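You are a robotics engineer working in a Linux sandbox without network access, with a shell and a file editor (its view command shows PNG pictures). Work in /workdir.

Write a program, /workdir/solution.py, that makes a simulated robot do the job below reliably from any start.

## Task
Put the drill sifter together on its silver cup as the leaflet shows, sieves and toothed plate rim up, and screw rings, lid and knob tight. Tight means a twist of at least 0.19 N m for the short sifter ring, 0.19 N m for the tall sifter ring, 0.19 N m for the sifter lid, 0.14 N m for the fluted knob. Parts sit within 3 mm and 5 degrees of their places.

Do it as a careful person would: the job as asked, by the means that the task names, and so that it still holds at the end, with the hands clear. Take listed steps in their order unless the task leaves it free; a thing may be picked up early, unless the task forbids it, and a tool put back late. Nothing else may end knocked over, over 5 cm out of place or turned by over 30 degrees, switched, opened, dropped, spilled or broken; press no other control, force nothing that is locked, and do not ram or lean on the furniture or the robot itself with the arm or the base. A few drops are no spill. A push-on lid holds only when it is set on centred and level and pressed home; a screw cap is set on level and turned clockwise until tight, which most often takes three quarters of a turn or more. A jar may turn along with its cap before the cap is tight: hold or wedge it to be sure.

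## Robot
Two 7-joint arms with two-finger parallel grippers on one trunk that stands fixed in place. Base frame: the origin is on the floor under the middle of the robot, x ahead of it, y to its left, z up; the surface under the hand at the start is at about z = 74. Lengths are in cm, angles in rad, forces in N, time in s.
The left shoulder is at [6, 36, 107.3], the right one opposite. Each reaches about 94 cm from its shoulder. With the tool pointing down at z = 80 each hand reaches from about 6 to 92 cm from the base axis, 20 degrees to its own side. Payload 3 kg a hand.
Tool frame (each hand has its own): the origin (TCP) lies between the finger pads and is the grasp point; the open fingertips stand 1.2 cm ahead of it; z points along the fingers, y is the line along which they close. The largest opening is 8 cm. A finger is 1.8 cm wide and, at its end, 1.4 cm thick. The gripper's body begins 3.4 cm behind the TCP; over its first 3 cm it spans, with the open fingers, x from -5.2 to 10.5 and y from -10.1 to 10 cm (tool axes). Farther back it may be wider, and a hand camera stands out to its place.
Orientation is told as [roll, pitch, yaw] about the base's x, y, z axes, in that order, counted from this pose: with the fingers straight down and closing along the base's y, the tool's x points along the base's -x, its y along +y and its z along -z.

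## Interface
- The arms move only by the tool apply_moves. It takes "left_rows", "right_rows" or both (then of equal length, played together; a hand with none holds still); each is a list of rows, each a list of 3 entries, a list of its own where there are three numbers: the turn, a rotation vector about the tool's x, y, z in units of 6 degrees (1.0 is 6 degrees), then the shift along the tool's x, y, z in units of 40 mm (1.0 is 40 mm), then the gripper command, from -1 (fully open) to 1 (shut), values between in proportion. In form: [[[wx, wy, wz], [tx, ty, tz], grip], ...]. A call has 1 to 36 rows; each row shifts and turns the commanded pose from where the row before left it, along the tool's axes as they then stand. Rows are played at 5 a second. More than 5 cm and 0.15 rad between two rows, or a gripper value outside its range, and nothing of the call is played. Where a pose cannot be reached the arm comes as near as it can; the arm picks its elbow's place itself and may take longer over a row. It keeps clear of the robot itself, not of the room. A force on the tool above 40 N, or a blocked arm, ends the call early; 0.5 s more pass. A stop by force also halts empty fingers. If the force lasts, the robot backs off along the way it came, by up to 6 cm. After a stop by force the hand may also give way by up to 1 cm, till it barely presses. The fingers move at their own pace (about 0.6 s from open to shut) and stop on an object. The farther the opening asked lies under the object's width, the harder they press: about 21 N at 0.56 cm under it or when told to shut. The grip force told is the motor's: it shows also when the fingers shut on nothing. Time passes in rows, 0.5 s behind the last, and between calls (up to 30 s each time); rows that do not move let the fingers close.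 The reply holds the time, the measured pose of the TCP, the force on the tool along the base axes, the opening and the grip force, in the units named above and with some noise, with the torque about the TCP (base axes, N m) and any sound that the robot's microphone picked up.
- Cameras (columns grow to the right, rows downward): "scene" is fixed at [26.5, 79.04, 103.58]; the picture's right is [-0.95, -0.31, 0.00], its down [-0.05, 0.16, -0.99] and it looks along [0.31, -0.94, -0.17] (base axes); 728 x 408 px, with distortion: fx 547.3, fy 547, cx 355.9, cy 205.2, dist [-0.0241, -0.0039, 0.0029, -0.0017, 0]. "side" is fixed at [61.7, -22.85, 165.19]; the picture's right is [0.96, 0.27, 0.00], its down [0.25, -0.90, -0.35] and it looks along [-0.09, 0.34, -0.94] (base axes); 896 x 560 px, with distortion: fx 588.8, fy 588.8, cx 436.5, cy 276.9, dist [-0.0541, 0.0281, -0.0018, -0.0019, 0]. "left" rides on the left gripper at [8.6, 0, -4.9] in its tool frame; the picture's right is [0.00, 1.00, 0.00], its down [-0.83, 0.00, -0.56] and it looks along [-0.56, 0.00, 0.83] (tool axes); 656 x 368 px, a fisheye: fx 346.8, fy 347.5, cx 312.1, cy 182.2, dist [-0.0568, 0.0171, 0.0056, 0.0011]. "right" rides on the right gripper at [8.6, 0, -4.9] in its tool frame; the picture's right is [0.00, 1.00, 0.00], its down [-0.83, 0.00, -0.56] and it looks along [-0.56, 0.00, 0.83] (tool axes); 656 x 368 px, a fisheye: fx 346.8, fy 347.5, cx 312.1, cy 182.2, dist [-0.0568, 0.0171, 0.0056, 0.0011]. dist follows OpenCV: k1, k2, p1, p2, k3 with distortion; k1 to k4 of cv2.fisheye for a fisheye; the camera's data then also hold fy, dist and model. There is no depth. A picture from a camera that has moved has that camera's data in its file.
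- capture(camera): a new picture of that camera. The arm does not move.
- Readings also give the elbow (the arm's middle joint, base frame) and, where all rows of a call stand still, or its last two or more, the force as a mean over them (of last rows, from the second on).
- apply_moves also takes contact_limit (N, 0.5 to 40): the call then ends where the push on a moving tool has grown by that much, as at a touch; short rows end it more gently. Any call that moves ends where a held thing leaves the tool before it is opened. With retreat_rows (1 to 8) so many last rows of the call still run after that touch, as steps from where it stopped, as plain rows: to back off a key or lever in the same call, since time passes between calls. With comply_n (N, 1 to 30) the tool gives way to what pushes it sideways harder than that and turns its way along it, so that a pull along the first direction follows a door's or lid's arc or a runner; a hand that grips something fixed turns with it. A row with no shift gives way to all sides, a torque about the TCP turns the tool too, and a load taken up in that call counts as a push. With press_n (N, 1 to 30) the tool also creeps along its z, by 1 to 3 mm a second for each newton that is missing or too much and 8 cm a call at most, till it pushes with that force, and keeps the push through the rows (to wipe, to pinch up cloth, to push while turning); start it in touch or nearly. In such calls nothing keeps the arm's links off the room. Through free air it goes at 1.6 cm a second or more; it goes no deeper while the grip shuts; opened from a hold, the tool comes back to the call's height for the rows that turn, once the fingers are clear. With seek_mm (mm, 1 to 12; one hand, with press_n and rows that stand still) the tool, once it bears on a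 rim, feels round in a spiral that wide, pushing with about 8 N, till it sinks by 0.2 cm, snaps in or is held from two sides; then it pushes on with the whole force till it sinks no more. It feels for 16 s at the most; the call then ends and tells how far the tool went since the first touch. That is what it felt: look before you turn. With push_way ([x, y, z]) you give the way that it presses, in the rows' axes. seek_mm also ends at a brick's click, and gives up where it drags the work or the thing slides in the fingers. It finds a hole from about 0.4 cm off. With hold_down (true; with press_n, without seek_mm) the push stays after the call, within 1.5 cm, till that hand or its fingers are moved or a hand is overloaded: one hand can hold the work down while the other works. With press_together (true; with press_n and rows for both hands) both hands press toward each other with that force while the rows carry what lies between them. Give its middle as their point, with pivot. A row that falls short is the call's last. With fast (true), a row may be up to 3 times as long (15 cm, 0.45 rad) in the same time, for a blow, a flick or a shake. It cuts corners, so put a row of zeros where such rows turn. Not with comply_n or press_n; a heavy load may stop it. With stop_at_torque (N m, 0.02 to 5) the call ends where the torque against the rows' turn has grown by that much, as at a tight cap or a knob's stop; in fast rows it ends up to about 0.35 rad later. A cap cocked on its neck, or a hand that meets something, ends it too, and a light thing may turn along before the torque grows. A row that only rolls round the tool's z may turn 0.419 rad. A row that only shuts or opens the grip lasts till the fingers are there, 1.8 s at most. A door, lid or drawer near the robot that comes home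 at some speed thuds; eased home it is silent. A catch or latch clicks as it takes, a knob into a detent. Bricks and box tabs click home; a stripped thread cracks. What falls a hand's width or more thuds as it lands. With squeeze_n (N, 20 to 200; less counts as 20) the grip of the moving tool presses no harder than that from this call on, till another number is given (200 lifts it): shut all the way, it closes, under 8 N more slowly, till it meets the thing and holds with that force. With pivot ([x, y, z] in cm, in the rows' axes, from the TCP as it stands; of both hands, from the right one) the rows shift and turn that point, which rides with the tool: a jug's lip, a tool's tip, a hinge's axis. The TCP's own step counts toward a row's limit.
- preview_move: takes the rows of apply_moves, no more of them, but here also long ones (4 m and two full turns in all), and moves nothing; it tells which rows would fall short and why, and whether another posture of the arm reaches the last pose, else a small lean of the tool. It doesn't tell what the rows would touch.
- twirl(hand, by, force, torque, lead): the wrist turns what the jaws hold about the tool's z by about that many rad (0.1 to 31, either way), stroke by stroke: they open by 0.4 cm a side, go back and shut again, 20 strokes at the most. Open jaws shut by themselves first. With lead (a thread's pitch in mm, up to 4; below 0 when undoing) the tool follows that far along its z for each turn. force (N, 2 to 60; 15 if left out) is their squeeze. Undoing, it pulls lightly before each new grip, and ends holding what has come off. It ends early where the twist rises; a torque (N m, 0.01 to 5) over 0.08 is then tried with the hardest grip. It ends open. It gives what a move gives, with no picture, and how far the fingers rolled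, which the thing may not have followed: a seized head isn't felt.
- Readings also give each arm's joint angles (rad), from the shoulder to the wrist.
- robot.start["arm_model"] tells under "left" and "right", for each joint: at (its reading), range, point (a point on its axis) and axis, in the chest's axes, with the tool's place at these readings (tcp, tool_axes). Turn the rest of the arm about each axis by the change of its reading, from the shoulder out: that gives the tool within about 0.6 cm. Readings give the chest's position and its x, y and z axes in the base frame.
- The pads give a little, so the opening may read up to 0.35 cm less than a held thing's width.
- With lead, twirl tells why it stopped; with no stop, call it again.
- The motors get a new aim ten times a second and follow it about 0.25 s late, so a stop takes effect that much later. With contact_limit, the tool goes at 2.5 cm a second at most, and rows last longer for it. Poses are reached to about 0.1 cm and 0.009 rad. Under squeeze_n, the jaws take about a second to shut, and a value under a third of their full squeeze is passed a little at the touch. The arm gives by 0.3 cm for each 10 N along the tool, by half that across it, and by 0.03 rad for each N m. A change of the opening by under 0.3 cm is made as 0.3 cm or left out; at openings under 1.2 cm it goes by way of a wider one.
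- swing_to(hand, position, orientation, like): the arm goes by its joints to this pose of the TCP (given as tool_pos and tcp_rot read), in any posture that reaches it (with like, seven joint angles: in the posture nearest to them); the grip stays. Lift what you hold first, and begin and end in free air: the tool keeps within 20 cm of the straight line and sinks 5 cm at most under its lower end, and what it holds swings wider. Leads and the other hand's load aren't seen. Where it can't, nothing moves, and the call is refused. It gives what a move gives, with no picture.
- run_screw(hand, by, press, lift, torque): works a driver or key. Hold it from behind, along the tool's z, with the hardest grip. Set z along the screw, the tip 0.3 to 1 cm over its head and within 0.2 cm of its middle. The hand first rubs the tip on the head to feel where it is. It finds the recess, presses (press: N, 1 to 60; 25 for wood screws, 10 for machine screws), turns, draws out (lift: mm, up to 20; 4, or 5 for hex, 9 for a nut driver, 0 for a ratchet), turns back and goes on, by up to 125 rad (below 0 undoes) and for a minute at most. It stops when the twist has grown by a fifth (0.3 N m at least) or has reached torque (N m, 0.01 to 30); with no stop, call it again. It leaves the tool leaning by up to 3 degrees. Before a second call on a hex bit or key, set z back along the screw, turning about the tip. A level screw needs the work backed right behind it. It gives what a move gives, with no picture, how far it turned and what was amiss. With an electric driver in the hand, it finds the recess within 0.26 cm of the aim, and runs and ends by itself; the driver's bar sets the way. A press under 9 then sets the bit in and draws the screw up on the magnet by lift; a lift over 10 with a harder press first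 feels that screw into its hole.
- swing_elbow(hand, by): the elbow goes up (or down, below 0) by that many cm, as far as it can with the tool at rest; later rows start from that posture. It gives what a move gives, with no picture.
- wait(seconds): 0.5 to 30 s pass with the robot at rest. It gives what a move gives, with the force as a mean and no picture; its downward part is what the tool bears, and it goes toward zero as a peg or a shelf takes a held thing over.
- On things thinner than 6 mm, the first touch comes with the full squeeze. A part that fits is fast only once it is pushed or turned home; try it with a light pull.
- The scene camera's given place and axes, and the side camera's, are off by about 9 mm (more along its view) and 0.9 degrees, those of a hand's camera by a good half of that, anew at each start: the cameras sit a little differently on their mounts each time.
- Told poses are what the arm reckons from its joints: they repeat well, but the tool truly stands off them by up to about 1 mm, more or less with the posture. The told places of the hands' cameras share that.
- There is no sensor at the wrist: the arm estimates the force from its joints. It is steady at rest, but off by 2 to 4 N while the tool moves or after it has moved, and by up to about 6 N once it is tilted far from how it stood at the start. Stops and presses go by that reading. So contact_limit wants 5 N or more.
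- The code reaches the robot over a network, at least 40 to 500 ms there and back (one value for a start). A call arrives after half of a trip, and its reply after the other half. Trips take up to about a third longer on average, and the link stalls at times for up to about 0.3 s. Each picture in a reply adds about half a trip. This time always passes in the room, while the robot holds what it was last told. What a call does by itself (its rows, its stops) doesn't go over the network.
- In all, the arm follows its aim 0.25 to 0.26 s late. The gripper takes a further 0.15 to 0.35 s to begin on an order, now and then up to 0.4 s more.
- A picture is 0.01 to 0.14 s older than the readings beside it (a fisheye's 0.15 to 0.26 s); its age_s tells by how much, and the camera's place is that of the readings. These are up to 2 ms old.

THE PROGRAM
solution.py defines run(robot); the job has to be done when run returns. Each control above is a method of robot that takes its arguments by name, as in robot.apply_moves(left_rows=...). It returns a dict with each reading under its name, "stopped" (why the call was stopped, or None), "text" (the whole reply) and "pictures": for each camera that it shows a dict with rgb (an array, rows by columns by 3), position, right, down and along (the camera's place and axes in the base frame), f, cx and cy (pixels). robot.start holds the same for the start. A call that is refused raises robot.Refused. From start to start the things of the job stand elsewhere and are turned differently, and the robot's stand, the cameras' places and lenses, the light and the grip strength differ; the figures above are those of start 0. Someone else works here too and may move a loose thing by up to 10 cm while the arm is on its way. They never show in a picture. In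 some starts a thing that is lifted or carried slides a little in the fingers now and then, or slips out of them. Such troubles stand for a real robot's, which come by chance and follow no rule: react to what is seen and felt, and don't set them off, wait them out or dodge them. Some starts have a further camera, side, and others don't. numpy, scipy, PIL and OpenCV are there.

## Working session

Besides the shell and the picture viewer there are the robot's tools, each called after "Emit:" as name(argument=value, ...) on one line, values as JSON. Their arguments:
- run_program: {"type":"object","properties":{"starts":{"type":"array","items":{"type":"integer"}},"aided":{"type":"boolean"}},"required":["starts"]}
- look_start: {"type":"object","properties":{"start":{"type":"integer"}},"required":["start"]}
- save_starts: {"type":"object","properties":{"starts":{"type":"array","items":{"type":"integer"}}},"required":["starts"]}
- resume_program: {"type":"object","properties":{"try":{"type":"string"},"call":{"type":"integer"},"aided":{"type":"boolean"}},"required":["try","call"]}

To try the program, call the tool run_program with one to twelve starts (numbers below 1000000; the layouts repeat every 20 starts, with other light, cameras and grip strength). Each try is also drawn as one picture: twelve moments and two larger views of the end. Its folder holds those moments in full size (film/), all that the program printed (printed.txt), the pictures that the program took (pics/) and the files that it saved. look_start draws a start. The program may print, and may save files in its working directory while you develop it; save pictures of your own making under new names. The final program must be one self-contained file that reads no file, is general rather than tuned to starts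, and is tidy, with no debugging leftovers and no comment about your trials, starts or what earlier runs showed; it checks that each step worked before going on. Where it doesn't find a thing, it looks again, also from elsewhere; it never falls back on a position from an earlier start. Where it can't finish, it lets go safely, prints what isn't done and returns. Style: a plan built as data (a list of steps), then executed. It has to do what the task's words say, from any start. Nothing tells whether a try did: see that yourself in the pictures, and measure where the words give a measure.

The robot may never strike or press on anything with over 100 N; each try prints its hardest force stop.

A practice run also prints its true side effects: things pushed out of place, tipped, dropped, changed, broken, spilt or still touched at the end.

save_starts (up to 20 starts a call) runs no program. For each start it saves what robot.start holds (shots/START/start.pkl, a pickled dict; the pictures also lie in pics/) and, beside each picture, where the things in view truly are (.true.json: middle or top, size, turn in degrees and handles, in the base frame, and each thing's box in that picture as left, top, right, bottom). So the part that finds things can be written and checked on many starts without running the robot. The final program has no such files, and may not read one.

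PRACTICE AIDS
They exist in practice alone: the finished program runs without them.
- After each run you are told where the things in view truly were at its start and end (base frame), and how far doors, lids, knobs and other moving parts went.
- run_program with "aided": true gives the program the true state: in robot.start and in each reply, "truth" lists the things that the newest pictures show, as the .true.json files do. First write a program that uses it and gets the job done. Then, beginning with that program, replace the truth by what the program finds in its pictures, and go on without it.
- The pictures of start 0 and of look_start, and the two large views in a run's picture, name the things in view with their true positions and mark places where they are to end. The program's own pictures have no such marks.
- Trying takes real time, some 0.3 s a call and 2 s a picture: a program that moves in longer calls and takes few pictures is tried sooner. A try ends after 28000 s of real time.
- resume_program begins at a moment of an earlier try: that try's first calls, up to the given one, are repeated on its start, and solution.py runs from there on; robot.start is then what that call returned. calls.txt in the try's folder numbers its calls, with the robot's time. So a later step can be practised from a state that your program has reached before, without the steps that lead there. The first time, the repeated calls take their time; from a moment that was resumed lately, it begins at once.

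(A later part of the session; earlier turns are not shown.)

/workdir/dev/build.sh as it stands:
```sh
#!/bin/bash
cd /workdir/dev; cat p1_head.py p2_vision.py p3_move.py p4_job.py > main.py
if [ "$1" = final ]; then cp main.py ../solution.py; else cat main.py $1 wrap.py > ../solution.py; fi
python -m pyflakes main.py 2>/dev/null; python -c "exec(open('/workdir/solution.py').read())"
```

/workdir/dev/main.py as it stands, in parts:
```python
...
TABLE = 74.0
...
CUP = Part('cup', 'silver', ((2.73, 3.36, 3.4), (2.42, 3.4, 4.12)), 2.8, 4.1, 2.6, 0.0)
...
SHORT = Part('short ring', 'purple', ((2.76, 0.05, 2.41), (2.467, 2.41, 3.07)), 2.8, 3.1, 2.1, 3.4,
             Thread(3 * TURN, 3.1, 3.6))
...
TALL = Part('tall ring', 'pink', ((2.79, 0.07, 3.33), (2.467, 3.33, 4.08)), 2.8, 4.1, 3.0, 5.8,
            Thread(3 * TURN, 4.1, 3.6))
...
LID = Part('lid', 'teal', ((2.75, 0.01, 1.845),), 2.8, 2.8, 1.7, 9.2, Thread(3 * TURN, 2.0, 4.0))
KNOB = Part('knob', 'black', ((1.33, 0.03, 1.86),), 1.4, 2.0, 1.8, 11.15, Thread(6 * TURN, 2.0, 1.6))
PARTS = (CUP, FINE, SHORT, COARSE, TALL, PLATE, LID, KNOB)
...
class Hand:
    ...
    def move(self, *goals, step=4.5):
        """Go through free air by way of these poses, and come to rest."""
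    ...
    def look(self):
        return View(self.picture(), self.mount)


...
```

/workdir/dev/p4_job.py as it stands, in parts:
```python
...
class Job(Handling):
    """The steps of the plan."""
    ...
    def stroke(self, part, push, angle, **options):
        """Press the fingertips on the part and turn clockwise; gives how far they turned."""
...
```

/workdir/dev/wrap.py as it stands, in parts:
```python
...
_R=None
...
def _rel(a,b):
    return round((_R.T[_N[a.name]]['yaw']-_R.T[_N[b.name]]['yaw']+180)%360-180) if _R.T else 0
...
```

```bash
cd /workdir; cat dev/p3_move.py; cat dev/wrap.py
```

```text
# ---------------------------------------------------------------- moving
# A pose is [x, y, z, yaw, lean about x, lean about y]; with no lean the fingers point down.

FINGERS_DOWN = np.diag([-1.0, 1.0, -1.0])
FINGERTIP = 1.22        # from the TCP to the ends of the fingers
REACH = 76.0            # from the shoulder, with the fingers down
GIVE = 0.045            # cm by which the arm gives for each N of push
SPREAD = 0.009          # cm by which it reaches out farther under each N
PITCHES = (-0.45, 0.95)     # so far the hand may lean to put something down
ROLL_SPAN = 2.6         # the wrist rolls this far to either side of its middle
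PLAIN_POSTURE = [0.0, 0.0, 0.0, 2.3, 0.0, 1.0, 0.0]


def pose(place, yaw, lean=(0.0, 0.0)):
    return np.array([*place, yaw, *lean], float)


def pitched(place, yaw, pitch):
    """A pose that leans about the line on which the fingers close; above 0 the camera rises."""
    return pose(place, yaw, pitch * about_z(yaw)[:2, 1])


def frame(of):
    """The hand's own axes at a pose, or at each: z up along the fingers, x away from its camera."""
    lean = Rotation.from_rotvec(of[..., [4, 5, 3]] * (1, 1, 0))
    return (lean * Rotation.from_rotvec(of[..., 3:4] * UP)).as_matrix()


def raised(of, by):
    return of + pose(UP * by, 0)


def drawn_back(of, by):
    return of + pose(frame(of)[:, 2] * by, 0)


class Hand:
    def __init__(self, robot, side):
        self.robot, self.side = robot, side
        self.sign = 1 if side == 'left' else -1
        self.shoulder = np.array([6.0, 36.0 * self.sign])
        self.rest = pose((35, 48 * self.sign, 108), 0)
        self.reading = robot.start
        self.aim = self.measured()      # the commanded pose, which the rows go on from
        self.opening = 8.0
        self.rows = []
        self.mount = np.zeros(6)
        self.calibrated = False
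        self.middles = []               # where its camera saw the middle between the fingers
        self.stop = ''                  # why the last push was stopped

    def read(self, name):
        return self.reading[f'{self.side}_{name}']

    def bearing(self, place):
        return np.arctan2(place[1] - self.shoulder[1], place[0] - self.shoulder[0])

    def yaws(self, place):
        """The lowest and the highest yaw that the wrist allows over a place."""
        middle = self.bearing(place) - 0.78 * self.sign
        return middle - ROLL_SPAN, middle + ROLL_SPAN

    def reaches(self, place):
        return 22 <= distance(place, self.shoulder) <= REACH

    def strain(self, place):
        """How far a place lies outside the range in which the arm works at ease."""
        return np.maximum(np.abs(distance(place, self.shoulder) - 58) - 13, 0)

    def holds(self, part):
        return abs(self.read('width') + 0.08 - 2 * part.radius) < 0.25

    def measured(self):
        place = self.read('tool_pos')
        axes = Rotation.from_euler('xyz', self.read('tcp_rot')).as_matrix()
        lean = lean_of(axes[:, 2])
        level = leaning(lean).T @ axes
        middle = np.mean(self.yaws(place))
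        yaw = middle + (np.arctan2(level[1, 0], level[0, 0]) - middle + np.pi) % (2 * np.pi) - np.pi
        return pose(place, yaw, lean)

    def add(self, goal, step=4.5, turn=0.14):
        """Add rows that go straight to a pose."""
        start, way = self.aim, goal - self.aim
        count = max(np.linalg.norm(way[:3]) / step, (abs(way[3]) + np.linalg.norm(way[4:])) / turn)
        count = int(np.ceil(count - 1e-6))
        for i in range(1, count + 1):
            after = start + way * i / count
            axes = frame(self.aim) @ FINGERS_DOWN
            spin = Rotation.from_matrix(axes.T @ frame(after) @ FINGERS_DOWN).as_rotvec(degrees=True)
            shift = (after - self.aim)[:3] @ axes
            self.rows.append([np.round(spin / 6, 6).tolist(), np.round(shift / 4, 6).tolist(),
                              1 - self.opening / 4])
            self.aim = after

    def add_roll(self, yaw, turn=0.41):
        self.add(pose(self.aim[:3], yaw, self.aim[4:]), turn=turn)

    def add_rest(self, count=1):
        self.rows += [[[0, 0, 0], [0, 0, 0], 1 - self.opening / 4]] * count

    def play(self, guarded=True, **options):
        """Play the rows that were added; gives the reason if they were stopped."""
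        rows, self.rows = self.rows, []
        for i in range(0, len(rows), 36):
            self.reading = self.robot.apply_moves(**{f'{self.side}_rows': rows[i:i + 36]}, **options)
            if self.reading['stopped']:
                break
        self.aim = self.measured()
        if guarded and 'left the tool' in (self.reading['stopped'] or ''):
            raise Trouble(f'what the {self.side} hand held has slipped out')
        return self.reading['stopped']

    def move(self, *goals, step=4.5):
        """Go through free air by way of these poses, and come to rest."""
        for goal in goals:
            self.add(goal, step)
        self.add_rest()
        goal = self.aim
        stopped = self.play()
        if stopped:
            raise Trouble(f'the {self.side} hand was stopped: {stopped}')
        if np.linalg.norm((self.aim - goal)[:3]) > 1 or np.linalg.norm((self.aim - goal)[3:]) > 0.1:
            raise Trouble(f'the {self.side} hand fell short')

    def lift(self, z):
        """Go straight up to a height, from wherever a push has left the hand."""
        self.add(pose((*self.aim[:2], z), self.aim[3], self.aim[4:]), step=1.5)

    def lower(self, goal, feel=0.0, limit=8):
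        """Go gently to a pose, then slowly on down by feel; tells whether something was touched."""
        self.add(goal, step=0.5)
        self.add(raised(goal, -feel), step=0.15)
        return self.play(contact_limit=limit) is not None

    def press(self, push, **options):
        """Play the rows that were added while pushing down; gives the height of the TCP after them."""
        aim = self.aim
        self.stop = self.play(press_n=push, **options) or ''
        if not self.stop:
            self.aim = pose((*aim[:2], self.aim[2] - push * GIVE), aim[3], aim[4:])
        return self.read('tool_pos')[2]

    def grip(self, opening):
        aim, self.opening = self.aim, opening
        self.add_rest()
        if not self.play():
            self.aim = aim

    def unwind(self):
        """Swing the arm back into a plain posture, if rolling the wrist has wound it up at the shoulder."""
        if abs(self.read('joint angles')[0]) > 1.6:
            high = raised(self.rest, 4)
            self.lift(high[2])
            self.play()
            with contextlib.suppress(self.robot.Refused):
                self.reading = self.robot.swing_to(hand=self.side, position=high[:3].tolist(),
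                                                   orientation=[0, 0, 0], like=PLAIN_POSTURE)
            self.aim = self.measured()

    def picture(self):
        return self.robot.capture(camera=self.side)['pictures'][self.side]

    def look(self):
        return View(self.picture(), self.mount)


@dataclass
class Grasp:
    """How a part sits in the fingers: its foot and lean in the hand's own axes."""
    part: Part
    foot: np.ndarray
    lean: np.ndarray

    @property
    def axis(self):
        return leaning(self.lean)[:, 2]

    @property
    def middle(self):
        return self.foot + self.axis * self.part.height / 2

    @property
    def depth(self):
        """How far it hangs under the TCP, with the fingers down."""
        return self.resting(np.zeros(3), 0, 0)[2]

    def upright(self, place, yaw):
        """The hand's pose that stands the part upright with its foot at a place."""
        goal = pitched(place, yaw, -self.lean[1])
        goal[:3] -= frame(goal) @ self.foot
        return goal

    def resting(self, spot, yaw, pitch):
        """The hand's pose, at this yaw and pitch, in which the part just touches a spot from above."""
        goal = pitched(spot, yaw, pitch)
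        axis = frame(goal) @ self.axis
        goal[:3] -= frame(goal) @ self.middle
        return raised(goal, self.part.height / 2 * abs(axis[2]) + self.part.radius * np.hypot(*axis[:2]))


# ---------------------------------------------------------------- keeping clear
# Obstacles are upright posts: rows of [x, y, radius, height of the top]. The hand is made of
# boxes in its own axes: x from, x to, y from, y to (on either side), underside.

BODY = [(-3.3, 3.3, 0, 10.2, 3.4), (-11.4, 5.3, 0, 3.5, 3.4), (-7.0, 10.5, 0, 6.0, 10.2)]


def leaflet_posts(edge):
    """The leaflet leans back from its front edge by 30 degrees."""
    along = unit(edge[1] - edge[0])
    back = np.array([along[1], -along[0]])
    return [(*(point + back * depth), 2.0, TABLE + min(26.5, 1.73 * depth))
            for point in np.linspace(*edge, 24) for depth in (0.8, *np.arange(2, 20, 1.5))]


def clearance(poses, opening, posts, grasp=None, table=True):
    """For each pose, the least gap that the hand and what it holds leave to the posts.

    The table counts as well, for the hand's body.
    """
    half = opening / 2
    boxes = BODY + [(-0.9, 0.9, half, half + 1.4, -FINGERTIP), (-1.2, 1.2, half, half + 3.0, 1.0)]
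    if grasp:
        boxes.append((-grasp.part.radius, grasp.part.radius, 0, grasp.part.radius, -grasp.depth))
    poses, posts = np.atleast_2d(poses), np.reshape(posts, (-1, 4))
    axes = frame(poses)
    x, y, top = np.moveaxis((posts[:, [0, 1, 3]] - poses[:, None, :3]) @ axes, -1, 0)
    y, top = np.abs(y), top + np.outer(np.hypot(axes[:, 2, 0], axes[:, 2, 1]), posts[:, 2])
    gaps = [np.maximum(np.hypot(x - np.clip(x, x0, x1), y - np.clip(y, y0, y1)) - posts[:, 2], underside - top)
            for x0, x1, y0, y1, underside in boxes]
    corners = np.array([(x, y, underside) for x0, x1, _, y1, underside in BODY for x in (x0, x1) for y in (-y1, y1)])
    over_table = poses[:, 2] + (axes[:, 2] @ corners.T).min(1) - TABLE
    return np.minimum(np.min(gaps, axis=(0, 2), initial=99.0), over_table if table else np.inf)


def along_route(route):
    """Poses at short steps along a route of poses."""
    return np.vstack([np.linspace(a, b, 2 + int(np.linalg.norm(b[:3] - a[:3]) + 10 * np.linalg.norm(b[3:] - a[3:])))
                      for a, b in zip(route, route[1:])])


# ======================================================== development wrapper
import pickle as _pk, sys as _sys, traceback as _tb
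_N = {'cup':'sifter cup','fine sieve':'fine sieve','short ring':'short sifter ring','coarse sieve':'coarse sieve','tall ring':'tall sifter ring','toothed plate':'toothed plate','lid':'sifter lid','knob':'fluted knob'}
class _Robot:
    def __init__(s, robot):
        s.robot=robot; s.start=robot.start; s.Refused=robot.Refused; s.T={}; s.log=[]; s.n=0; s.time=0; s.job=None; s.q=None; s.note(robot.start); s.last=robot.start
    def note(s, r):
        for t in r.get('truth') or []:
            o=s.T.get(t['name']); s.T[t['name']]=t
            held=s.job and s.job.grasp and _N[s.job.grasp.part.name]==t['name']
            if held and 'time' in r:
                h=s.job.hand; keep=h.reading; h.reading=r; now=h.measured(); h.reading=keep
                q=np.r_[(np.array(t['centre'])-now[:3])@frame(now),t['tilt']/15]
                if s.q is not None and s.q[0]==t['name'] and np.abs(q-s.q[1]).max()>.22: print(f"   ^ call {s.n} {s.where()[-2:]}: {t['name']} in hand {_f(s.q[1])} -> {_f(q)}")
                s.q=(t['name'],q)
            if o and not held and not (s.job and s.job.grasp and s.job.grasp.part==CUP) and np.linalg.norm(np.subtract(o['centre'],t['centre']))>1.2: print(f"   ~ call {s.n}: {t['name']} {o['centre']} -> {t['centre']} tilt {t['tilt']}")
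    def where(s): return [f.name for f in _tb.extract_stack() if f.name not in('wrapped','where','capture','apply_moves','<module>','run','_inner','play','finish','look','picture')][-3:]
    def apply_moves(s, **k):
        s.n+=1; r=s.robot.apply_moves(**k); s.time=r['time']; s.note(r); s.last=r
        s.log.append(dict(n=s.n,kind='move',at=s.where(),r={a:b for a,b in r.items() if a not in('text','truth')},T=dict(s.T),aim=s.job and s.job.hand.aim.copy(),side=s.job and s.job.hand.side))
        odd=[l for l in r['text'].split('\n') if 'sound' in l or 'reach' in l or 'short' in l]
        if odd or r['stopped'] and 'contact_limit' not in k and 'stop_at_torque' not in k: print(f'   ! call {s.n} {s.where()}',r['stopped'],odd)
        return r
    def swing_to(s, **k):
        s.n+=1; r=s.robot.swing_to(**k); print(f'   swing call {s.n}',s.last[k['hand']+'_joint angles'],'->',r[k['hand']+'_joint angles'],r['stopped'],r[k['hand']+'_tool_pos']); s.last=r; return r
    def capture(s, **k):
        s.n+=1; r=s.robot.capture(**k); s.note(r); j=s.job
        p=dict(r['pictures'][k['camera']]); p['rgb']=cv2.imencode('.png',p['rgb'])[1]
        s.log.append(dict(n=s.n,kind='pic',at=s.where(),pic=p,T=dict(s.T),mount=j.hand.mount.copy(),side=j.hand.side,tool=j.hand.measured(),built=[q.name for q in j.built],site=j.places.get(CUP,np.zeros(3)).copy(),
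            grasp=j.grasp and (j.grasp.part.name,j.grasp.foot.copy(),j.grasp.lean.copy())))
        return r
    def __getattr__(s, a): return getattr(s.robot, a)
_R=None
def _f(v,k=2): return np.round(np.asarray(v,float),k).tolist()
def _t(p):
    t=_R.T.get(_N[p.name]); return f"{p.name[:6]}{t['centre'][:2]} z{t['foot_top_z'][0]} t{t['tilt']} y{t['yaw']:.0f}" if t else ''
def _rel(a,b):
    return round((_R.T[_N[a.name]]['yaw']-_R.T[_N[b.name]]['yaw']+180)%360-180) if _R.T else 0
_UNDER={SHORT:CUP,TALL:SHORT,LID:TALL,KNOB:LID}; _REL0={}
def _hook(name,after,cls=None):
    cls=cls or next(c for c in Job.__mro__ if name in c.__dict__)
    f=getattr(cls,name)
    def wrapped(*a,**k):
        r=f(*a,**k)
        try: after(r,*a,**k)
        except Exception as e: print('hook',name,repr(e))
        return r
    setattr(cls,name,wrapped)
def _p(tag,*a): print(f'[{_R.n} t{_R.time:.0f}] {tag}',*a)
def _seat(r,j,p,*a):
    if p in _UNDER: _REL0[p]=_rel(p,_UNDER[p])
    _p('seat',j.hand.side,'est',_f(j.places[p]),_t(p),_t(CUP),'under',_t(j.built[-1]))
def _slack(p): return f"{p.name[:4]}{(_rel(p,_UNDER[p])-_REL0[p]+180)%360-180:+d}" if p in _REL0 else ''
def _e(j,p): return f"e{distance(j.places[p],_R.T[_N[p.name]]['centre']):.1f}" if _N[p.name] in _R.T else ''
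_hook('look_over',lambda r,j,*a:_p('survey',r,*[f"{p.name[:5]}{_f(j.places[p][:2],1)}"+_e(j,p)+'U'*(p in j.upset) for p in j.places]))
_hook('calibrate',lambda r,j:_p('cal',j.hand.side,_f(j.hand.mount[:3]),_f(np.degrees(j.hand.mount[3:]))))
_hook('close_fingers',lambda r,j,p,g,f,l:_p('grip',j.hand.side,p.name,_f(f),_t(p),'w',j.hand.read('width'),'lean',_f(j.grasp.lean[1]),'pitch',_f(np.linalg.norm(g[4:]))))
_hook('follow_slide',lambda r,j,v:(j.grasp.foot[2]<-j.grasp.part.hold-.1 or abs(j.grasp.lean[1])>.05) and _p('  slide',_f(j.grasp.foot+UP*j.grasp.part.hold),_f(j.grasp.lean),_t(j.grasp.part)))
_hook('release',lambda r,j:'seat' not in _R.where() and _p('release',_R.where()[-2:],_f(j.hand.aim)))
_hook('examine',lambda r,j,p:_p('examined',p.name,_f(r.middle),_f(r.axis),_R.T.get(_N[p.name],{}).get('centre'),_t(p)))
_hook('shift',lambda r,j,p,l:_p('shifted',_f(j.places[p]),_t(p)))
_hook('turn_over',lambda r,j:_p('turned over'))
_hook('clear_round',lambda r,j,p:_p('cleared round',p.name))
_hook('doubt_top',lambda r,j:_p('doubt top'))
_hook('seat',_seat)
_hook('sits',lambda r,j,p:_p('sits',r,_f(j.places[p][:2]),_t(p)))
def _lower(r,h,g,*a,**k):
    j=_R.job
    if 'seat' in _R.where()[-2:] and j.grasp and 'limit' in k and _R.T:
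        a,b=_R.T[_N[j.grasp.part.name]],_R.T[_N['cup']]; d=np.subtract(a['centre'],b['centre'])@frame(h.aim); now=h.measured()
        _p('  peck',r,'off',_f(d[:2],1),'z',a['foot_top_z'][0],'t',a['tilt'],b['tilt'],'est',round((now[:3]+frame(now)@j.grasp.foot)[2],2))
_hook('lower',_lower,Hand)
_hook('stroke',lambda r,j,p,push,a,**k:_p(f'  s{push}',f'a{a:.1f} r{r:.2f} h{j.rise:.2f} turned{j.turned[p]:.1f}',_slack(p),*(('e',_f(np.subtract(_R.T[_N['cup']]['centre'][:2],j.site),1),'cupyaw',_R.T[_N['cup']]['yaw']) if _R.T else ()),k.get('stop_at_torque',''),j.hand.stop and ('T' if 'torque' in j.hand.stop else j.hand.stop[:40])))
_hook('put_on',lambda r,j,p:_p('PUT',_t(p),'site',_f(j.site),_t(CUP)))
_hook('screw_tight',lambda r,j,p:_p('DONE',_t(p),*map(_slack,_REL0),'site',_f(j.site),_t(CUP)))
_init=Job.__init__
def _newinit(j,robot): _init(j,robot); _R.job=j
Job.__init__=_newinit
_inner=run
def run(robot):
    global _R
    _R=_Robot(robot)
    import io,contextlib
    out=io.StringIO()
    with contextlib.redirect_stdout(out):
        try: _inner(_R)
        except Exception: print(_tb.format_exc())
        print('END',*map(_slack,_REL0),[p.name[:5] for p in _R.job.built])
    open('dev.txt','w').write(out.getvalue()); _pk.dump(_R.log,open('dev.pkl','wb'))
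    print(out.getvalue().strip().split('\n')[-1],'troubles',len([l for l in out.getvalue().split('\n') if l.startswith(('put_on','screw_t','survey','withdr'))]))
```

```bash
cd /workdir/dev; cat > x6.py <<'EOF'
def run(robot):
    j=Job(robot)
    j.hand=min(j.hands,key=lambda h:h.aim[2])
    h=j.hand; h.opening=1.6
    h.look()
    T=_R.T; print({k:(v['centre'],v['foot_top_z'],v['yaw'],v['tilt']) for k,v in T.items()})
    _REL0[KNOB]=0; _REL0[LID]=0
    j.built=list(PARTS); j.tight={SHORT,TALL,LID}; j.turned={KNOB:0}
    j.places[CUP]=np.array([*T['sifter lid']['centre'][:2],TABLE])
    def las(f):
        h.move(f(j.site)); h.look(); j.places[CUP]=np.array([*_R.T['sifter lid']['centre'][:2],TABLE])
    j.look_at_stack=las
    for push,a in ((29,1.0),(29,1.0),(22,3.0),(29,1.0)):
        j.stroke(KNOB,push,a); h.look()
        print('rel',_rel(KNOB,LID),_rel(LID,TALL),T['fluted knob']['yaw'],T['sifter lid']['yaw'],T['sifter cup']['yaw'],T['fluted knob']['foot_top_z'],T['fluted knob']['centre'])
    j.grasp=None
EOF
./build.sh x6.py; grep -n "knob" ../runs/034_start110/*.txt | head
```

```text
../runs/034_start110/printed.txt:2:put_on: the knob did not stay in its seat
../runs/034_start110/printed.txt:3:The sifter is together, and rings, lid and knob are tight.
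```

Emit:
resume_program(try="034_start110", call=420, aided=true)

```text
start 110: the program ran to its end; ended at 735 s after 1 calls; force stops 0; side effects: none; picture: runs/035_start110/film.png
truly, at the start (base frame, cm): sifter cup middle [59.5, 15.2, 76.0], turned -25.0 degrees; fine sieve middle [51.0, 8.4, 74.6], turned -96.0 degrees; coarse sieve middle [68.3, 27.8, 74.6], turned 33.0 degrees; toothed plate middle [50.5, 28.9, 74.6], turned -165.0 degrees; short sifter ring middle [63.8, -6.9, 75.5], turned -32.0 degrees; tall sifter ring middle [66.3, 5.5, 76.0], turned -139.0 degrees; sifter lid middle [58.6, -19.9, 75.4], turned -144.0 degrees; fluted knob middle [53.7, -6.4, 75.0], turned 140.0 degrees; leaflet middle [83.6, 2.5, 87.3], turned -93.0 degrees
truly, at the end (base frame, cm): sifter cup middle [63.6, 13.8, 76.0], turned 121.0 degrees; fine sieve middle [63.6, 13.8, 78.2], turned 44.0 degrees; coarse sieve middle [63.7, 13.8, 80.6], turned -116.0 degrees; toothed plate middle [63.6, 13.8, 84.0], turned 139.0 degrees; short sifter ring middle [63.6, 13.8, 79.0], turned 120.0 degrees; tall sifter ring middle [63.6, 13.8, 81.9], turned -68.0 degrees; sifter lid middle [63.6, 13.8, 84.6], turned 172.0 degrees; fluted knob middle [63.6, 13.8, 86.2], turned -22.0 degrees; leaflet middle [83.6, 2.5, 87.3], turned -93.0 degrees; teal t-shirt middle [62.6, -56.0, 76.4], its own corners (two of the hem, then the upper outer ends) [[61.9, -53.0, 74.1], [60.7, -55.2, 74.1], [64.9, -60.9, 74.1], [54.6, -54.4, 74.7]], the middle of its top edge [68.7, -55.9, 75.0], 23% lying open
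END ['cup'] troubles 0
```

```bash
cd /workdir; ls runs/035_start110; cat runs/035_start110/dev.txt; cat runs/035_start110/calls.txt | tail -5; cmp solution.py dev/old/sol_034.py
```

```text
calls.txt
dev.pkl
dev.txt
film
film.png
pics
printed.txt
solution.py
Traceback (most recent call last):
  File "solution.py", line 1519, in run
    try: _inner(_R)
         ~~~~~~^^^^
  File "solution.py", line 1421, in run
    T=_R.T; print({k:(v['centre'],v['foot_top_z'],v['yaw'],v['tilt']) for k,v in T.items()})
                                  ~^^^^^^^^^^^^^^
KeyError: 'foot_top_z'

END ['cup']
417 729.7 s capture
418 732.0 s apply_moves
419 733.4 s apply_moves
420 734.4 s apply_moves
421 734.5 s capturecmp: EOF on ‘dev/old/sol_034.py’ after byte 69191, line 1415
```

```bash
cd /workdir/dev; sed -i "s/v\['foot_top_z'\],v\['yaw'\],v\['tilt'\]/v.get('foot_top_z'),v.get('yaw'),v.get('tilt')/" x6.py; ./build.sh x6.py; grep -n "foot_top_z" x6.py
```

```text
6:    T=_R.T; print({k:(v['centre'],v.get('foot_top_z'),v.get('yaw'),v.get('tilt')) for k,v in T.items()})
15:        print('rel',_rel(KNOB,LID),_rel(LID,TALL),T['fluted knob']['yaw'],T['sifter lid']['yaw'],T['sifter cup']['yaw'],T['fluted knob']['foot_top_z'],T['fluted knob']['centre'])
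```

Emit:
resume_program(try="034_start110", call=420, aided=true)

```text
start 110: the program ran to its end; ended at 772 s after 29 calls; force stops 0; side effects: none; picture: runs/036_start110/film.png
truly, at the start (base frame, cm): sifter cup middle [59.5, 15.2, 76.0], turned -25.0 degrees; fine sieve middle [51.0, 8.4, 74.6], turned -96.0 degrees; coarse sieve middle [68.3, 27.8, 74.6], turned 33.0 degrees; toothed plate middle [50.5, 28.9, 74.6], turned -165.0 degrees; short sifter ring middle [63.8, -6.9, 75.5], turned -32.0 degrees; tall sifter ring middle [66.3, 5.5, 76.0], turned -139.0 degrees; sifter lid middle [58.6, -19.9, 75.4], turned -144.0 degrees; fluted knob middle [53.7, -6.4, 75.0], turned 140.0 degrees; leaflet middle [83.6, 2.5, 87.3], turned -93.0 degrees
truly, at the end (base frame, cm): sifter cup middle [65.5, 13.4, 76.0], turned 41.0 degrees; short sifter ring middle [65.5, 13.4, 79.0], turned 40.0 degrees; tall sifter ring middle [65.5, 13.4, 81.9], turned -149.0 degrees; sifter lid middle [65.5, 13.4, 84.6], turned 91.0 degrees; fluted knob middle [65.5, 13.4, 86.1], turned -105.0 degrees; leaflet middle [83.6, 2.5, 87.3], turned -93.0 degrees; teal t-shirt middle [62.6, -56.0, 76.4], its own corners (two of the hem, then the upper outer ends) [[61.9, -53.0, 74.1], [60.7, -55.2, 74.1], [64.9, -60.9, 74.1], [54.6, -54.4, 74.7]], the middle of its top edge [68.7, -55.9, 75.0], 23% lying open
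END knob+164 lid-120 ['cup', 'fine ', 'short', 'coars', 'tall ', 'tooth', 'lid', 'knob'] troubles 0
```

```bash
cd /workdir; cat runs/036_start110/dev.txt | cut -c1-900
```

```text
{'sifter cup': ([63.6, 13.8, 76.0], [74.0, 78.1], 121.0, 0), 'short sifter ring': ([63.6, 13.8, 79.0], [77.4, 80.5], 120.0, 0), 'tall sifter ring': ([63.6, 13.8, 81.9], [79.8, 83.9], -68.0, 0), 'sifter lid': ([63.6, 13.8, 84.6], [83.2, 86.0], 172.0, 0), 'fluted knob': ([63.6, 13.8, 86.2], [85.1, 87.2], -22.0, 0), 'leaflet': ([83.6, 2.5, 87.3], [74.0, 100.5], -93.0, 0), 'teal t-shirt': ([62.6, -56.0, 76.4], None, None, None)}
[7 t743]   s29 a1.0 r1.00 h-0.04 turned1.0 knob+164 e [0.2, 0.2] cupyaw 115.0  
rel 164 -120 -31.0 165.0 115.0 [85.1, 87.1] [63.8, 14.0, 86.1]
[14 t752]   s29 a1.0 r1.00 h-0.04 turned2.0 knob+164 e [0.0, 0.0] cupyaw 113.0  
rel 164 -120 -32.0 164.0 113.0 [85.1, 87.1] [63.8, 14.0, 86.1]
   ~ call 20: sifter cup [63.8, 14.0, 76.0] -> [65.4, 13.4, 76.0] tilt 0
   ~ call 20: short sifter ring [63.8, 14.0, 79.0] -> [65.4, 13.4, 79.0] tilt 0
   ~ call 20: tall sifter ring [63.8, 14.0, 81.9] -> [65.4, 13.4, 81.9] tilt 0
   ~ call 20: sifter lid [63.8, 14.0, 84.6] -> [65.4, 13.4, 84.6] tilt 0
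   ~ call 20: fluted knob [63.8, 14.0, 86.1] -> [65.4, 13.4, 86.1] tilt 0
[21 t762]   s22 a3.0 r3.00 h-0.04 turned5.0 knob+164 e [1.6, -0.6] cupyaw 44.0  
rel 164 -120 -101.0 95.0 44.0 [85.1, 87.1] [65.4, 13.4, 86.1]
[28 t772]   s29 a1.0 r1.00 h-0.04 turned6.0 knob+164 e [0.1, 0.0] cupyaw 41.0  
rel 164 -120 -105.0 91.0 41.0 [85.1, 87.1] [65.5, 13.4, 86.1]
END knob+164 lid-120 ['cup', 'fine ', 'short', 'coars', 'tall ', 'tooth', 'lid', 'knob']
```

```bash
cd /workdir/dev; ./build.sh final; cmp ../solution.py old/sol_034.py && echo same as run 034; wc -l ../solution.py
```

```text
same as run 034
1415 ../solution.py
```

Emit:
run_program(starts=[112,113,114,115,116,117,118,119,120,121,122,123], aided=false)

```text
start 112: the program ran to its end; ended at 704 s after 366 calls; force stops 0; side effects: none; picture: runs/037_start112/film.png
truly, at the start (base frame, cm): sifter cup middle [55.6, -5.4, 76.0], turned 125.0 degrees; fine sieve middle [63.5, -18.1, 74.6], turned -22.0 degrees; coarse sieve middle [71.4, 20.9, 74.6], turned -27.0 degrees; toothed plate middle [65.6, 2.5, 74.6], turned 129.0 degrees; short sifter ring middle [51.4, 6.7, 75.5], turned -75.0 degrees; tall sifter ring middle [52.0, 23.6, 76.0], turned -118.0 degrees; sifter lid middle [54.6, -25.4, 75.4], turned -91.0 degrees; fluted knob middle [64.3, 18.0, 75.0], turned -100.0 degrees; leaflet middle [85.7, 8.2, 87.3], turned -90.0 degrees; teal t-shirt middle [62.6, -56.0, 76.4], its own corners (two of the hem, then the upper outer ends) [[61.9, -53.0, 74.1], [60.7, -55.2, 74.1], [64.9, -60.9, 74.1], [54.6, -54.4, 74.7]], the middle of its top edge [68.7, -55.9, 75.0], 23% lying open
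truly, at the end (base frame, cm): sifter cup middle [58.7, -3.3, 76.0], turned -105.0 degrees; fine sieve middle [58.7, -3.2, 78.2], turned 67.0 degrees; coarse sieve middle [58.7, -3.3, 80.6], turned 140.0 degrees; toothed plate middle [58.7, -3.3, 84.0], turned -174.0 degrees; short sifter ring middle [58.7, -3.3, 79.0], turned 23.0 degrees; tall sifter ring middle [58.7, -3.3, 81.9], turned 88.0 degrees; sifter lid middle [58.7, -3.3, 84.6], turned -120.0 degrees; fluted knob middle [58.7, -3.3, 86.1], turned -108.0 degrees; teal t-shirt middle [62.6, -56.0, 76.4], its own corners (two of the hem, then the upper outer ends) [[61.9, -53.0, 74.1], [60.7, -55.2, 74.1], [64.9, -60.9, 74.1], [54.6, -54.4, 74.7]], the middle of its top edge [68.7, -55.9, 75.0], 23% lying open
The sifter is together, and rings, lid and knob are tight.

start 113: the program ran to its end; ended at 639 s after 318 calls; force stops 0; side effects: none; picture: runs/037_start113/film.png
truly, at the start (base frame, cm): sifter cup middle [51.2, -17.4, 76.0], turned -27.0 degrees; fine sieve middle [40.3, 4.9, 74.6], turned -178.0 degrees; coarse sieve middle [51.4, 20.1, 74.6], turned 91.0 degrees; toothed plate middle [40.4, 13.5, 74.6], turned 166.0 degrees; short sifter ring middle [61.9, 10.8, 75.5], turned -79.0 degrees; tall sifter ring middle [60.0, 20.6, 76.0], turned -167.0 degrees; sifter lid middle [50.8, 6.7, 75.4], turned 69.0 degrees; fluted knob middle [48.5, 13.5, 75.0], turned 3.0 degrees; leaflet middle [77.0, 0.4, 87.3], turned -91.0 degrees
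truly, at the end (base frame, cm): sifter cup middle [54.8, -17.6, 76.0], turned 67.0 degrees; fine sieve middle [54.8, -17.6, 78.2], turned -104.0 degrees; coarse sieve middle [54.8, -17.7, 80.6], turned -71.0 degrees; toothed plate middle [54.8, -17.6, 84.0], turned 76.0 degrees; short sifter ring middle [54.8, -17.6, 79.0], turned 32.0 degrees; tall sifter ring middle [54.8, -17.6, 81.9], turned 32.0 degrees; sifter lid middle [54.8, -17.6, 84.6], turned -13.0 degrees; fluted knob middle [54.8, -17.6, 86.1], turned -8.0 degrees; teal t-shirt middle [52.6, -56.0, 76.4], its own corners (two of the hem, then the upper outer ends) [[51.9, -53.0, 74.1], [50.7, -55.2, 74.1], [54.9, -60.9, 74.1], [44.6, -54.4, 74.7]], the middle of its top edge [58.7, -55.9, 75.0], 23% lying open
The sifter is together, and rings, lid and knob are tight.

start 114: the program ran to its end; ended at 620 s after 355 calls; force stops 0; side effects: none; picture: runs/037_start114/film.png
truly, at the start (base frame, cm): sifter cup middle [55.4, 17.1, 76.0], turned -91.0 degrees; fine sieve middle [50.9, -3.9, 74.6], turned 76.0 degrees; coarse sieve middle [65.4, -6.4, 74.6], turned 169.0 degrees; toothed plate middle [53.8, 25.7, 74.6], turned 106.0 degrees; short sifter ring middle [61.8, 2.5, 75.5], turned -74.0 degrees; tall sifter ring middle [72.7, 22.8, 76.0], turned 27.0 degrees; sifter lid middle [59.4, -15.2, 75.4], turned 70.0 degrees; fluted knob middle [73.1, 8.2, 75.0], turned 71.0 degrees; teal t-shirt middle [62.6, -56.0, 76.4], its own corners (two of the hem, then the upper outer ends) [[61.9, -53.0, 74.1], [60.7, -55.2, 74.1], [64.9, -60.9, 74.1], [54.6, -54.4, 74.7]], the middle of its top edge [68.7, -55.9, 75.0], 23% lying open; leaflet middle [88.0, 6.6,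 87.3], turned -90.0 degrees
truly, at the end (base frame, cm): sifter cup middle [53.2, 7.8, 76.0], turned -176.0 degrees; fine sieve middle [53.2, 7.9, 78.2], turned -7.0 degrees; coarse sieve middle [53.2, 7.8, 80.6], turned 151.0 degrees; toothed plate middle [53.1, 7.8, 84.0], turned -19.0 degrees; short sifter ring middle [53.2, 7.8, 79.0], turned 170.0 degrees; tall sifter ring middle [53.2, 7.8, 81.9], turned -3.0 degrees; sifter lid middle [53.2, 7.8, 84.6], turned -48.0 degrees; fluted knob middle [53.2, 7.8, 86.1], turned 11.0 degrees; teal t-shirt middle [62.6, -56.0, 76.4], its own corners (two of the hem, then the upper outer ends) [[61.9, -53.0, 74.1], [60.7, -55.2, 74.1], [64.9, -60.9, 74.1], [54.6, -54.4, 74.7]], the middle of its top edge [68.7, -55.9, 75.0], 23% lying open
The sifter is together, and rings, lid and knob are tight.

start 115: the program ran to its end; ended at 576 s after 330 calls; force stops 0; side effects: none; picture: runs/037_start115/film.png
truly, at the start (base frame, cm): sifter cup middle [63.8, -31.0, 76.0], turned 61.0 degrees; fine sieve middle [63.1, -13.7, 74.6], turned -2.0 degrees; coarse sieve middle [57.2, 7.2, 74.6], turned 107.0 degrees; toothed plate middle [48.2, 2.7, 74.6], turned 14.0 degrees; short sifter ring middle [56.8, 15.5, 75.5], turned 26.0 degrees; tall sifter ring middle [61.9, 25.0, 76.0], turned -25.0 degrees; sifter lid middle [55.5, -16.9, 75.4], turned 169.0 degrees; fluted knob middle [56.3, -5.7, 75.0], turned -143.0 degrees; leaflet middle [77.2, -0.6, 87.3], turned -90.0 degrees; teal t-shirt middle [52.6, -66.0, 76.4], its own corners (two of the hem, then the upper outer ends) [[51.9, -63.0, 74.1], [50.7, -65.2, 74.1], [55.0, -70.9, 74.1], [44.6, -64.3, 74.7]], the middle of its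 top edge [58.7, -65.9, 75.0], 23% lying open
truly, at the end (base frame, cm): sifter cup middle [47.0, -15.9, 76.0], turned 169.0 degrees; fine sieve middle [47.0, -15.9, 78.2], turned 134.0 degrees; coarse sieve middle [47.0, -15.9, 80.6], turned -85.0 degrees; toothed plate middle [47.0, -15.9, 84.0], turned -112.0 degrees; short sifter ring middle [47.0, -15.9, 79.0], turned 111.0 degrees; tall sifter ring middle [47.0, -15.9, 81.9], turned 5.0 degrees; sifter lid middle [47.0, -15.9, 84.6], turned 54.0 degrees; fluted knob middle [47.0, -15.9, 86.1], turned 147.0 degrees; teal t-shirt middle [52.6, -66.0, 76.4], its own corners (two of the hem, then the upper outer ends) [[51.9, -63.0, 74.1], [50.7, -65.2, 74.1], [55.0, -70.9, 74.1], [44.6, -64.3, 74.7]], the middle of its top edge [58.7, -65.9, 75.0], 23% lying open
The sifter is together, and rings, lid and knob are tight.

start 116: the program ran to its end; ended at 676 s after 325 calls; force stops 0; side effects: none; picture: runs/037_start116/film.png
truly, at the start (base frame, cm): sifter cup middle [59.8, -15.5, 76.0], turned -47.0 degrees; fine sieve middle [73.5, -24.0, 74.6], turned 117.0 degrees; coarse sieve middle [42.1, 16.5, 74.6], turned 18.0 degrees; toothed plate middle [61.7, 12.5, 74.6], turned 139.0 degrees; short sifter ring middle [47.3, -6.8, 75.5], turned -148.0 degrees; tall sifter ring middle [52.0, 15.8, 76.0], turned 84.0 degrees; sifter lid middle [55.4, 2.8, 75.4], turned -29.0 degrees; fluted knob middle [67.6, 5.1, 75.0], turned -179.0 degrees; leaflet middle [82.2, 2.6, 87.3], turned -90.0 degrees
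truly, at the end (base frame, cm): sifter cup middle [60.6, -17.5, 76.0], turned 76.0 degrees; fine sieve middle [60.7, -17.5, 78.2], turned -60.0 degrees; coarse sieve middle [60.7, -17.5, 80.6], turned -98.0 degrees; toothed plate middle [60.7, -17.5, 84.0], turned 62.0 degrees; short sifter ring middle [60.6, -17.5, 79.0], turned -13.0 degrees; tall sifter ring middle [60.6, -17.5, 81.9], turned -46.0 degrees; sifter lid middle [60.6, -17.5, 84.6], turned -103.0 degrees; fluted knob middle [60.6, -17.5, 86.2], turned -160.0 degrees; teal t-shirt middle [57.6, -61.0, 76.4], its own corners (two of the hem, then the upper outer ends) [[56.9, -58.0, 74.1], [55.7, -60.2, 74.1], [59.9, -65.9, 74.1], [49.6, -59.4, 74.7]], the middle of its top edge [63.7, -60.9, 75.0], 23% lying open
The sifter is together, and rings, lid and knob are tight.

start 117: the program ran to its end; ended at 832 s after 371 calls; force stops 0; side effects: none; picture: runs/037_start117/film.png
truly, at the start (base frame, cm): sifter cup middle [68.0, 19.2, 76.0], turned 108.0 degrees; fine sieve middle [64.3, -17.6, 74.6], turned -40.0 degrees; coarse sieve middle [62.8, 37.6, 74.6], turned 173.0 degrees; toothed plate middle [63.1, 5.5, 74.6], turned 65.0 degrees; short sifter ring middle [54.0, -1.6, 75.5], turned 48.0 degrees; tall sifter ring middle [64.5, 30.0, 76.0], turned 170.0 degrees; sifter lid middle [58.9, 21.7, 75.4], turned 177.0 degrees; fluted knob middle [70.4, -3.2, 75.0], turned -11.0 degrees; leaflet middle [85.7, 13.1, 87.3], turned -97.0 degrees
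truly, at the end (base frame, cm): sifter cup middle [54.3, 7.4, 76.0], turned -150.0 degrees; fine sieve middle [54.3, 7.4, 78.2], turned 72.0 degrees; coarse sieve middle [54.3, 7.4, 80.6], turned -13.0 degrees; toothed plate middle [54.3, 7.4, 84.0], turned 149.0 degrees; short sifter ring middle [54.3, 7.4, 79.0], turned 151.0 degrees; tall sifter ring middle [54.3, 7.4, 81.9], turned -16.0 degrees; sifter lid middle [54.3, 7.4, 84.6], turned 51.0 degrees; fluted knob middle [54.3, 7.4, 86.1], turned 109.0 degrees; teal t-shirt middle [62.6, -46.0, 76.4], its own corners (two of the hem, then the upper outer ends) [[61.9, -43.0, 74.1], [60.7, -45.2, 74.1], [65.0, -50.9, 74.1], [54.6, -44.3, 74.7]], the middle of its top edge [68.7, -45.9, 75.0], 23% lying open
The sifter is together, and rings, lid and knob are tight.

start 118: the program ran to its end; ended at 635 s after 350 calls; force stops 0; side effects: none; picture: runs/037_start118/film.png
truly, at the start (base frame, cm): sifter cup middle [54.7, -4.9, 76.0], turned 105.0 degrees; fine sieve middle [63.6, -21.8, 74.6], turned -146.0 degrees; coarse sieve middle [63.3, -6.9, 74.6], turned 120.0 degrees; toothed plate middle [44.6, 3.6, 74.6], turned 67.0 degrees; short sifter ring middle [45.7, 17.3, 75.5], turned -121.0 degrees; tall sifter ring middle [65.6, 20.3, 76.0], turned -178.0 degrees; sifter lid middle [52.3, -32.4, 75.4], turned 176.0 degrees; fluted knob middle [63.7, 5.5, 75.0], turned -163.0 degrees; leaflet middle [79.8, -10.2, 87.3], turned -92.0 degrees; teal t-shirt middle [57.6, -61.0, 76.4], its own corners (two of the hem, then the upper outer ends) [[56.9, -58.0, 74.1], [55.7, -60.2, 74.1], [59.9, -65.9, 74.1], [49.6, -59.4, 74.7]], the middle of its top edge [63.7, -60.9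, 75.0], 23% lying open
truly, at the end (base frame, cm): sifter cup middle [52.0, -11.3, 76.0], turned -93.0 degrees; fine sieve middle [52.0, -11.3, 78.2], turned 28.0 degrees; coarse sieve middle [52.1, -11.2, 80.6], turned 47.0 degrees; toothed plate middle [52.0, -11.3, 84.0], turned -23.0 degrees; short sifter ring middle [52.0, -11.3, 79.0], turned 45.0 degrees; tall sifter ring middle [52.0, -11.3, 81.9], turned 72.0 degrees; sifter lid middle [52.0, -11.3, 84.6], turned 102.0 degrees; fluted knob middle [52.0, -11.3, 86.1], turned -172.0 degrees; teal t-shirt middle [57.6, -61.0, 76.4], its own corners (two of the hem, then the upper outer ends) [[56.9, -58.0, 74.1], [55.7, -60.2, 74.1], [59.9, -65.9, 74.1], [49.6, -59.4, 74.7]], the middle of its top edge [63.7, -60.9, 75.0], 23% lying open
The sifter is together, and rings, lid and knob are tight.

start 119: the program ran to its end; ended at 690 s after 341 calls; force stops 0; side effects: none; picture: runs/037_start119/film.png
truly, at the start (base frame, cm): sifter cup middle [57.1, -5.3, 76.0], turned -52.0 degrees; fine sieve middle [66.2, 1.8, 74.6], turned 27.0 degrees; coarse sieve middle [68.1, 11.3, 74.6], turned -47.0 degrees; toothed plate middle [69.2, 29.5, 74.6], turned 167.0 degrees; short sifter ring middle [53.0, 33.2, 75.5], turned -162.0 degrees; tall sifter ring middle [67.2, 20.4, 76.0], turned 134.0 degrees; sifter lid middle [51.9, 5.0, 75.4], turned 0.0 degrees; fluted knob middle [59.6, 16.8, 75.0], turned -124.0 degrees; leaflet middle [86.9, 13.0, 87.3], turned -90.0 degrees
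truly, at the end (base frame, cm): sifter cup middle [58.9, -8.7, 76.0], turned 135.0 degrees; fine sieve middle [59.0, -8.7, 78.2], turned 161.0 degrees; coarse sieve middle [58.9, -8.7, 80.6], turned -150.0 degrees; toothed plate middle [58.9, -8.7, 84.0], turned 148.0 degrees; short sifter ring middle [58.9, -8.7, 79.0], turned 27.0 degrees; tall sifter ring middle [58.9, -8.7, 81.9], turned 46.0 degrees; sifter lid middle [58.9, -8.7, 84.6], turned -37.0 degrees; fluted knob middle [58.9, -8.7, 86.2], turned -133.0 degrees; teal t-shirt middle [62.6, -51.0, 76.4], its own corners (two of the hem, then the upper outer ends) [[61.9, -48.0, 74.1], [60.7, -50.2, 74.1], [64.9, -55.9, 74.1], [54.6, -49.4, 74.7]], the middle of its top edge [68.7, -50.9, 75.0], 23% lying open
The sifter is together, and rings, lid and knob are tight.

start 120: the program ran to its end; ended at 580 s after 352 calls; force stops 0; side effects: none; picture: runs/037_start120/film.png
truly, at the start (base frame, cm): sifter cup middle [65.1, 24.3, 76.0], turned -107.0 degrees; fine sieve middle [63.7, -18.4, 74.6], turned -90.0 degrees; coarse sieve middle [64.5, -6.3, 74.6], turned 76.0 degrees; toothed plate middle [63.6, 5.4, 74.6], turned -98.0 degrees; short sifter ring middle [52.1, 16.4, 75.5], turned -169.0 degrees; tall sifter ring middle [55.0, -3.3, 76.0], turned 52.0 degrees; sifter lid middle [53.0, -12.9, 75.4], turned -62.0 degrees; fluted knob middle [45.1, 22.2, 75.0], turned 129.0 degrees; leaflet middle [81.9, 1.8, 87.3], turned -90.0 degrees
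truly, at the end (base frame, cm): sifter cup middle [47.4, 3.7, 76.0], turned 19.0 degrees; fine sieve middle [47.4, 3.7, 78.2], turned 81.0 degrees; coarse sieve middle [47.4, 3.6, 80.6], turned -112.0 degrees; toothed plate middle [47.4, 3.6, 84.0], turned 153.0 degrees; short sifter ring middle [47.4, 3.6, 79.0], turned -44.0 degrees; tall sifter ring middle [47.4, 3.6, 81.9], turned -49.0 degrees; sifter lid middle [47.4, 3.6, 84.6], turned -143.0 degrees; fluted knob middle [47.4, 3.6, 86.1], turned 111.0 degrees; teal t-shirt middle [57.6, -61.0, 76.4], its own corners (two of the hem, then the upper outer ends) [[56.9, -58.0, 74.1], [55.7, -60.2, 74.1], [59.9, -65.9, 74.1], [49.6, -59.4, 74.7]], the middle of its top edge [63.7, -60.9, 75.0], 23% lying open
The sifter is together, and rings, lid and knob are tight.

start 121: the program ran to its end; ended at 657 s after 362 calls; force stops 0; side effects: none; picture: runs/037_start121/film.png
truly, at the start (base frame, cm): sifter cup middle [53.7, 4.1, 76.0], turned -106.0 degrees; fine sieve middle [51.0, -24.5, 74.6], turned -57.0 degrees; coarse sieve middle [45.9, 10.3, 74.6], turned -174.0 degrees; toothed plate middle [35.6, 18.6, 74.6], turned 25.0 degrees; short sifter ring middle [50.8, -4.9, 75.5], turned -179.0 degrees; tall sifter ring middle [50.1, 20.4, 76.0], turned -79.0 degrees; sifter lid middle [32.8, -28.0, 75.4], turned 25.0 degrees; fluted knob middle [39.8, -1.7, 75.0], turned -82.0 degrees; leaflet middle [70.4, -1.9, 87.3], turned -92.0 degrees
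truly, at the end (base frame, cm): sifter cup middle [43.8, -14.7, 76.0], turned -14.0 degrees; fine sieve middle [43.8, -14.7, 78.2], turned 93.0 degrees; coarse sieve middle [43.8, -14.7, 80.6], turned -85.0 degrees; toothed plate middle [43.8, -14.6, 84.0], turned -92.0 degrees; short sifter ring middle [43.8, -14.7, 79.0], turned -55.0 degrees; tall sifter ring middle [43.8, -14.7, 81.9], turned 93.0 degrees; sifter lid middle [43.8, -14.7, 84.6], turned -75.0 degrees; fluted knob middle [43.8, -14.7, 86.1], turned -140.0 degrees; teal t-shirt middle [47.6, -61.0, 76.4], its own corners (two of the hem, then the upper outer ends) [[46.9, -58.0, 74.1], [45.7, -60.2, 74.1], [49.9, -65.9, 74.1], [39.6, -59.4, 74.7]], the middle of its top edge [53.7, -60.9, 75.0], 23% lying open
The sifter is together, and rings, lid and knob are tight.

start 122: the program ran to its end; ended at 749 s after 423 calls; force stops 0; side effects: none; picture: runs/037_start122/film.png
truly, at the start (base frame, cm): sifter cup middle [50.1, 8.7, 76.0], turned 88.0 degrees; fine sieve middle [51.1, 33.9, 74.6], turned -72.0 degrees; coarse sieve middle [67.4, 21.9, 74.6], turned 120.0 degrees; toothed plate middle [52.7, 17.6, 74.6], turned -137.0 degrees; short sifter ring middle [60.2, -7.4, 75.5], turned 26.0 degrees; tall sifter ring middle [58.2, 25.4, 76.0], turned 93.0 degrees; sifter lid middle [64.0, 3.8, 75.4], turned 167.0 degrees; fluted knob middle [59.0, 36.4, 75.0], turned -97.0 degrees; teal t-shirt middle [57.6, -46.0, 76.4], its own corners (two of the hem, then the upper outer ends) [[56.9, -43.0, 74.1], [55.7, -45.2, 74.1], [60.0, -50.9, 74.1], [49.6, -44.3, 74.7]], the middle of its top edge [63.7, -45.9, 75.0], 23% lying open; leaflet middle [82.1, 18.7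, 87.3], turned -90.0 degrees
truly, at the end (base frame, cm): sifter cup middle [53.5, 9.2, 76.0], turned 149.0 degrees; fine sieve middle [53.5, 9.2, 78.2], turned -12.0 degrees; coarse sieve middle [53.5, 9.2, 80.6], turned -139.0 degrees; toothed plate middle [53.5, 9.2, 84.0], turned 66.0 degrees; short sifter ring middle [53.5, 9.2, 79.0], turned 88.0 degrees; tall sifter ring middle [53.5, 9.2, 81.9], turned -136.0 degrees; sifter lid middle [53.5, 9.2, 84.6], turned -34.0 degrees; fluted knob middle [53.5, 9.2, 86.1], turned -159.0 degrees; teal t-shirt middle [57.6, -46.0, 76.4], its own corners (two of the hem, then the upper outer ends) [[56.9, -43.0, 74.1], [55.7, -45.2, 74.1], [60.0, -50.9, 74.1], [49.6, -44.3, 74.7]], the middle of its top edge [63.7, -45.9, 75.0], 23% lying open
put_on: what the left hand held has slipped out
The sifter is together, and rings, lid and knob are tight.

start 123: the program ran to its end; ended at 697 s after 390 calls; force stops 0; side effects: none; picture: runs/037_start123/film.png
truly, at the start (base frame, cm): sifter cup middle [68.5, 18.1, 76.0], turned -172.0 degrees; fine sieve middle [70.8, 9.6, 74.6], turned 32.0 degrees; coarse sieve middle [53.9, 6.9, 74.6], turned -67.0 degrees; toothed plate middle [54.4, 36.4, 74.6], turned 83.0 degrees; short sifter ring middle [65.4, -12.7, 75.5], turned -138.0 degrees; tall sifter ring middle [72.8, 36.8, 76.0], turned 118.0 degrees; sifter lid middle [51.2, 23.7, 75.4], turned -107.0 degrees; fluted knob middle [59.0, 25.1, 75.0], turned -23.0 degrees; teal t-shirt middle [62.6, -46.0, 76.4], its own corners (two of the hem, then the upper outer ends) [[61.9, -43.0, 74.1], [60.7, -45.2, 74.1], [64.9, -50.9, 74.1], [54.6, -44.4, 74.7]], the middle of its top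 edge [68.7, -45.9, 75.0], 23% lying open; leaflet middle [87.3, 9.8, 87.3], turned -90.0 degrees
truly, at the end (base frame, cm): sifter cup middle [54.3, -9.3, 76.0], turned -110.0 degrees; fine sieve middle [54.3, -9.3, 78.2], turned 48.0 degrees; coarse sieve middle [54.3, -9.3, 80.6], turned -12.0 degrees; toothed plate middle [54.3, -9.2, 84.0], turned -38.0 degrees; short sifter ring middle [54.3, -9.3, 79.0], turned -74.0 degrees; tall sifter ring middle [54.3, -9.3, 81.9], turned -114.0 degrees; sifter lid middle [54.3, -9.3, 84.6], turned 144.0 degrees; fluted knob middle [54.3, -9.3, 86.1], turned -51.0 degrees; teal t-shirt middle [62.6, -46.0, 76.4], its own corners (two of the hem, then the upper outer ends) [[61.9, -43.0, 74.1], [60.7, -45.2, 74.1], [64.9, -50.9, 74.1], [54.6, -44.4, 74.7]], the middle of its top edge [68.7, -45.9, 75.0], 23% lying open
put_on: what the right hand held has slipped out
The sifter is together, and rings, lid and knob are tight.
```

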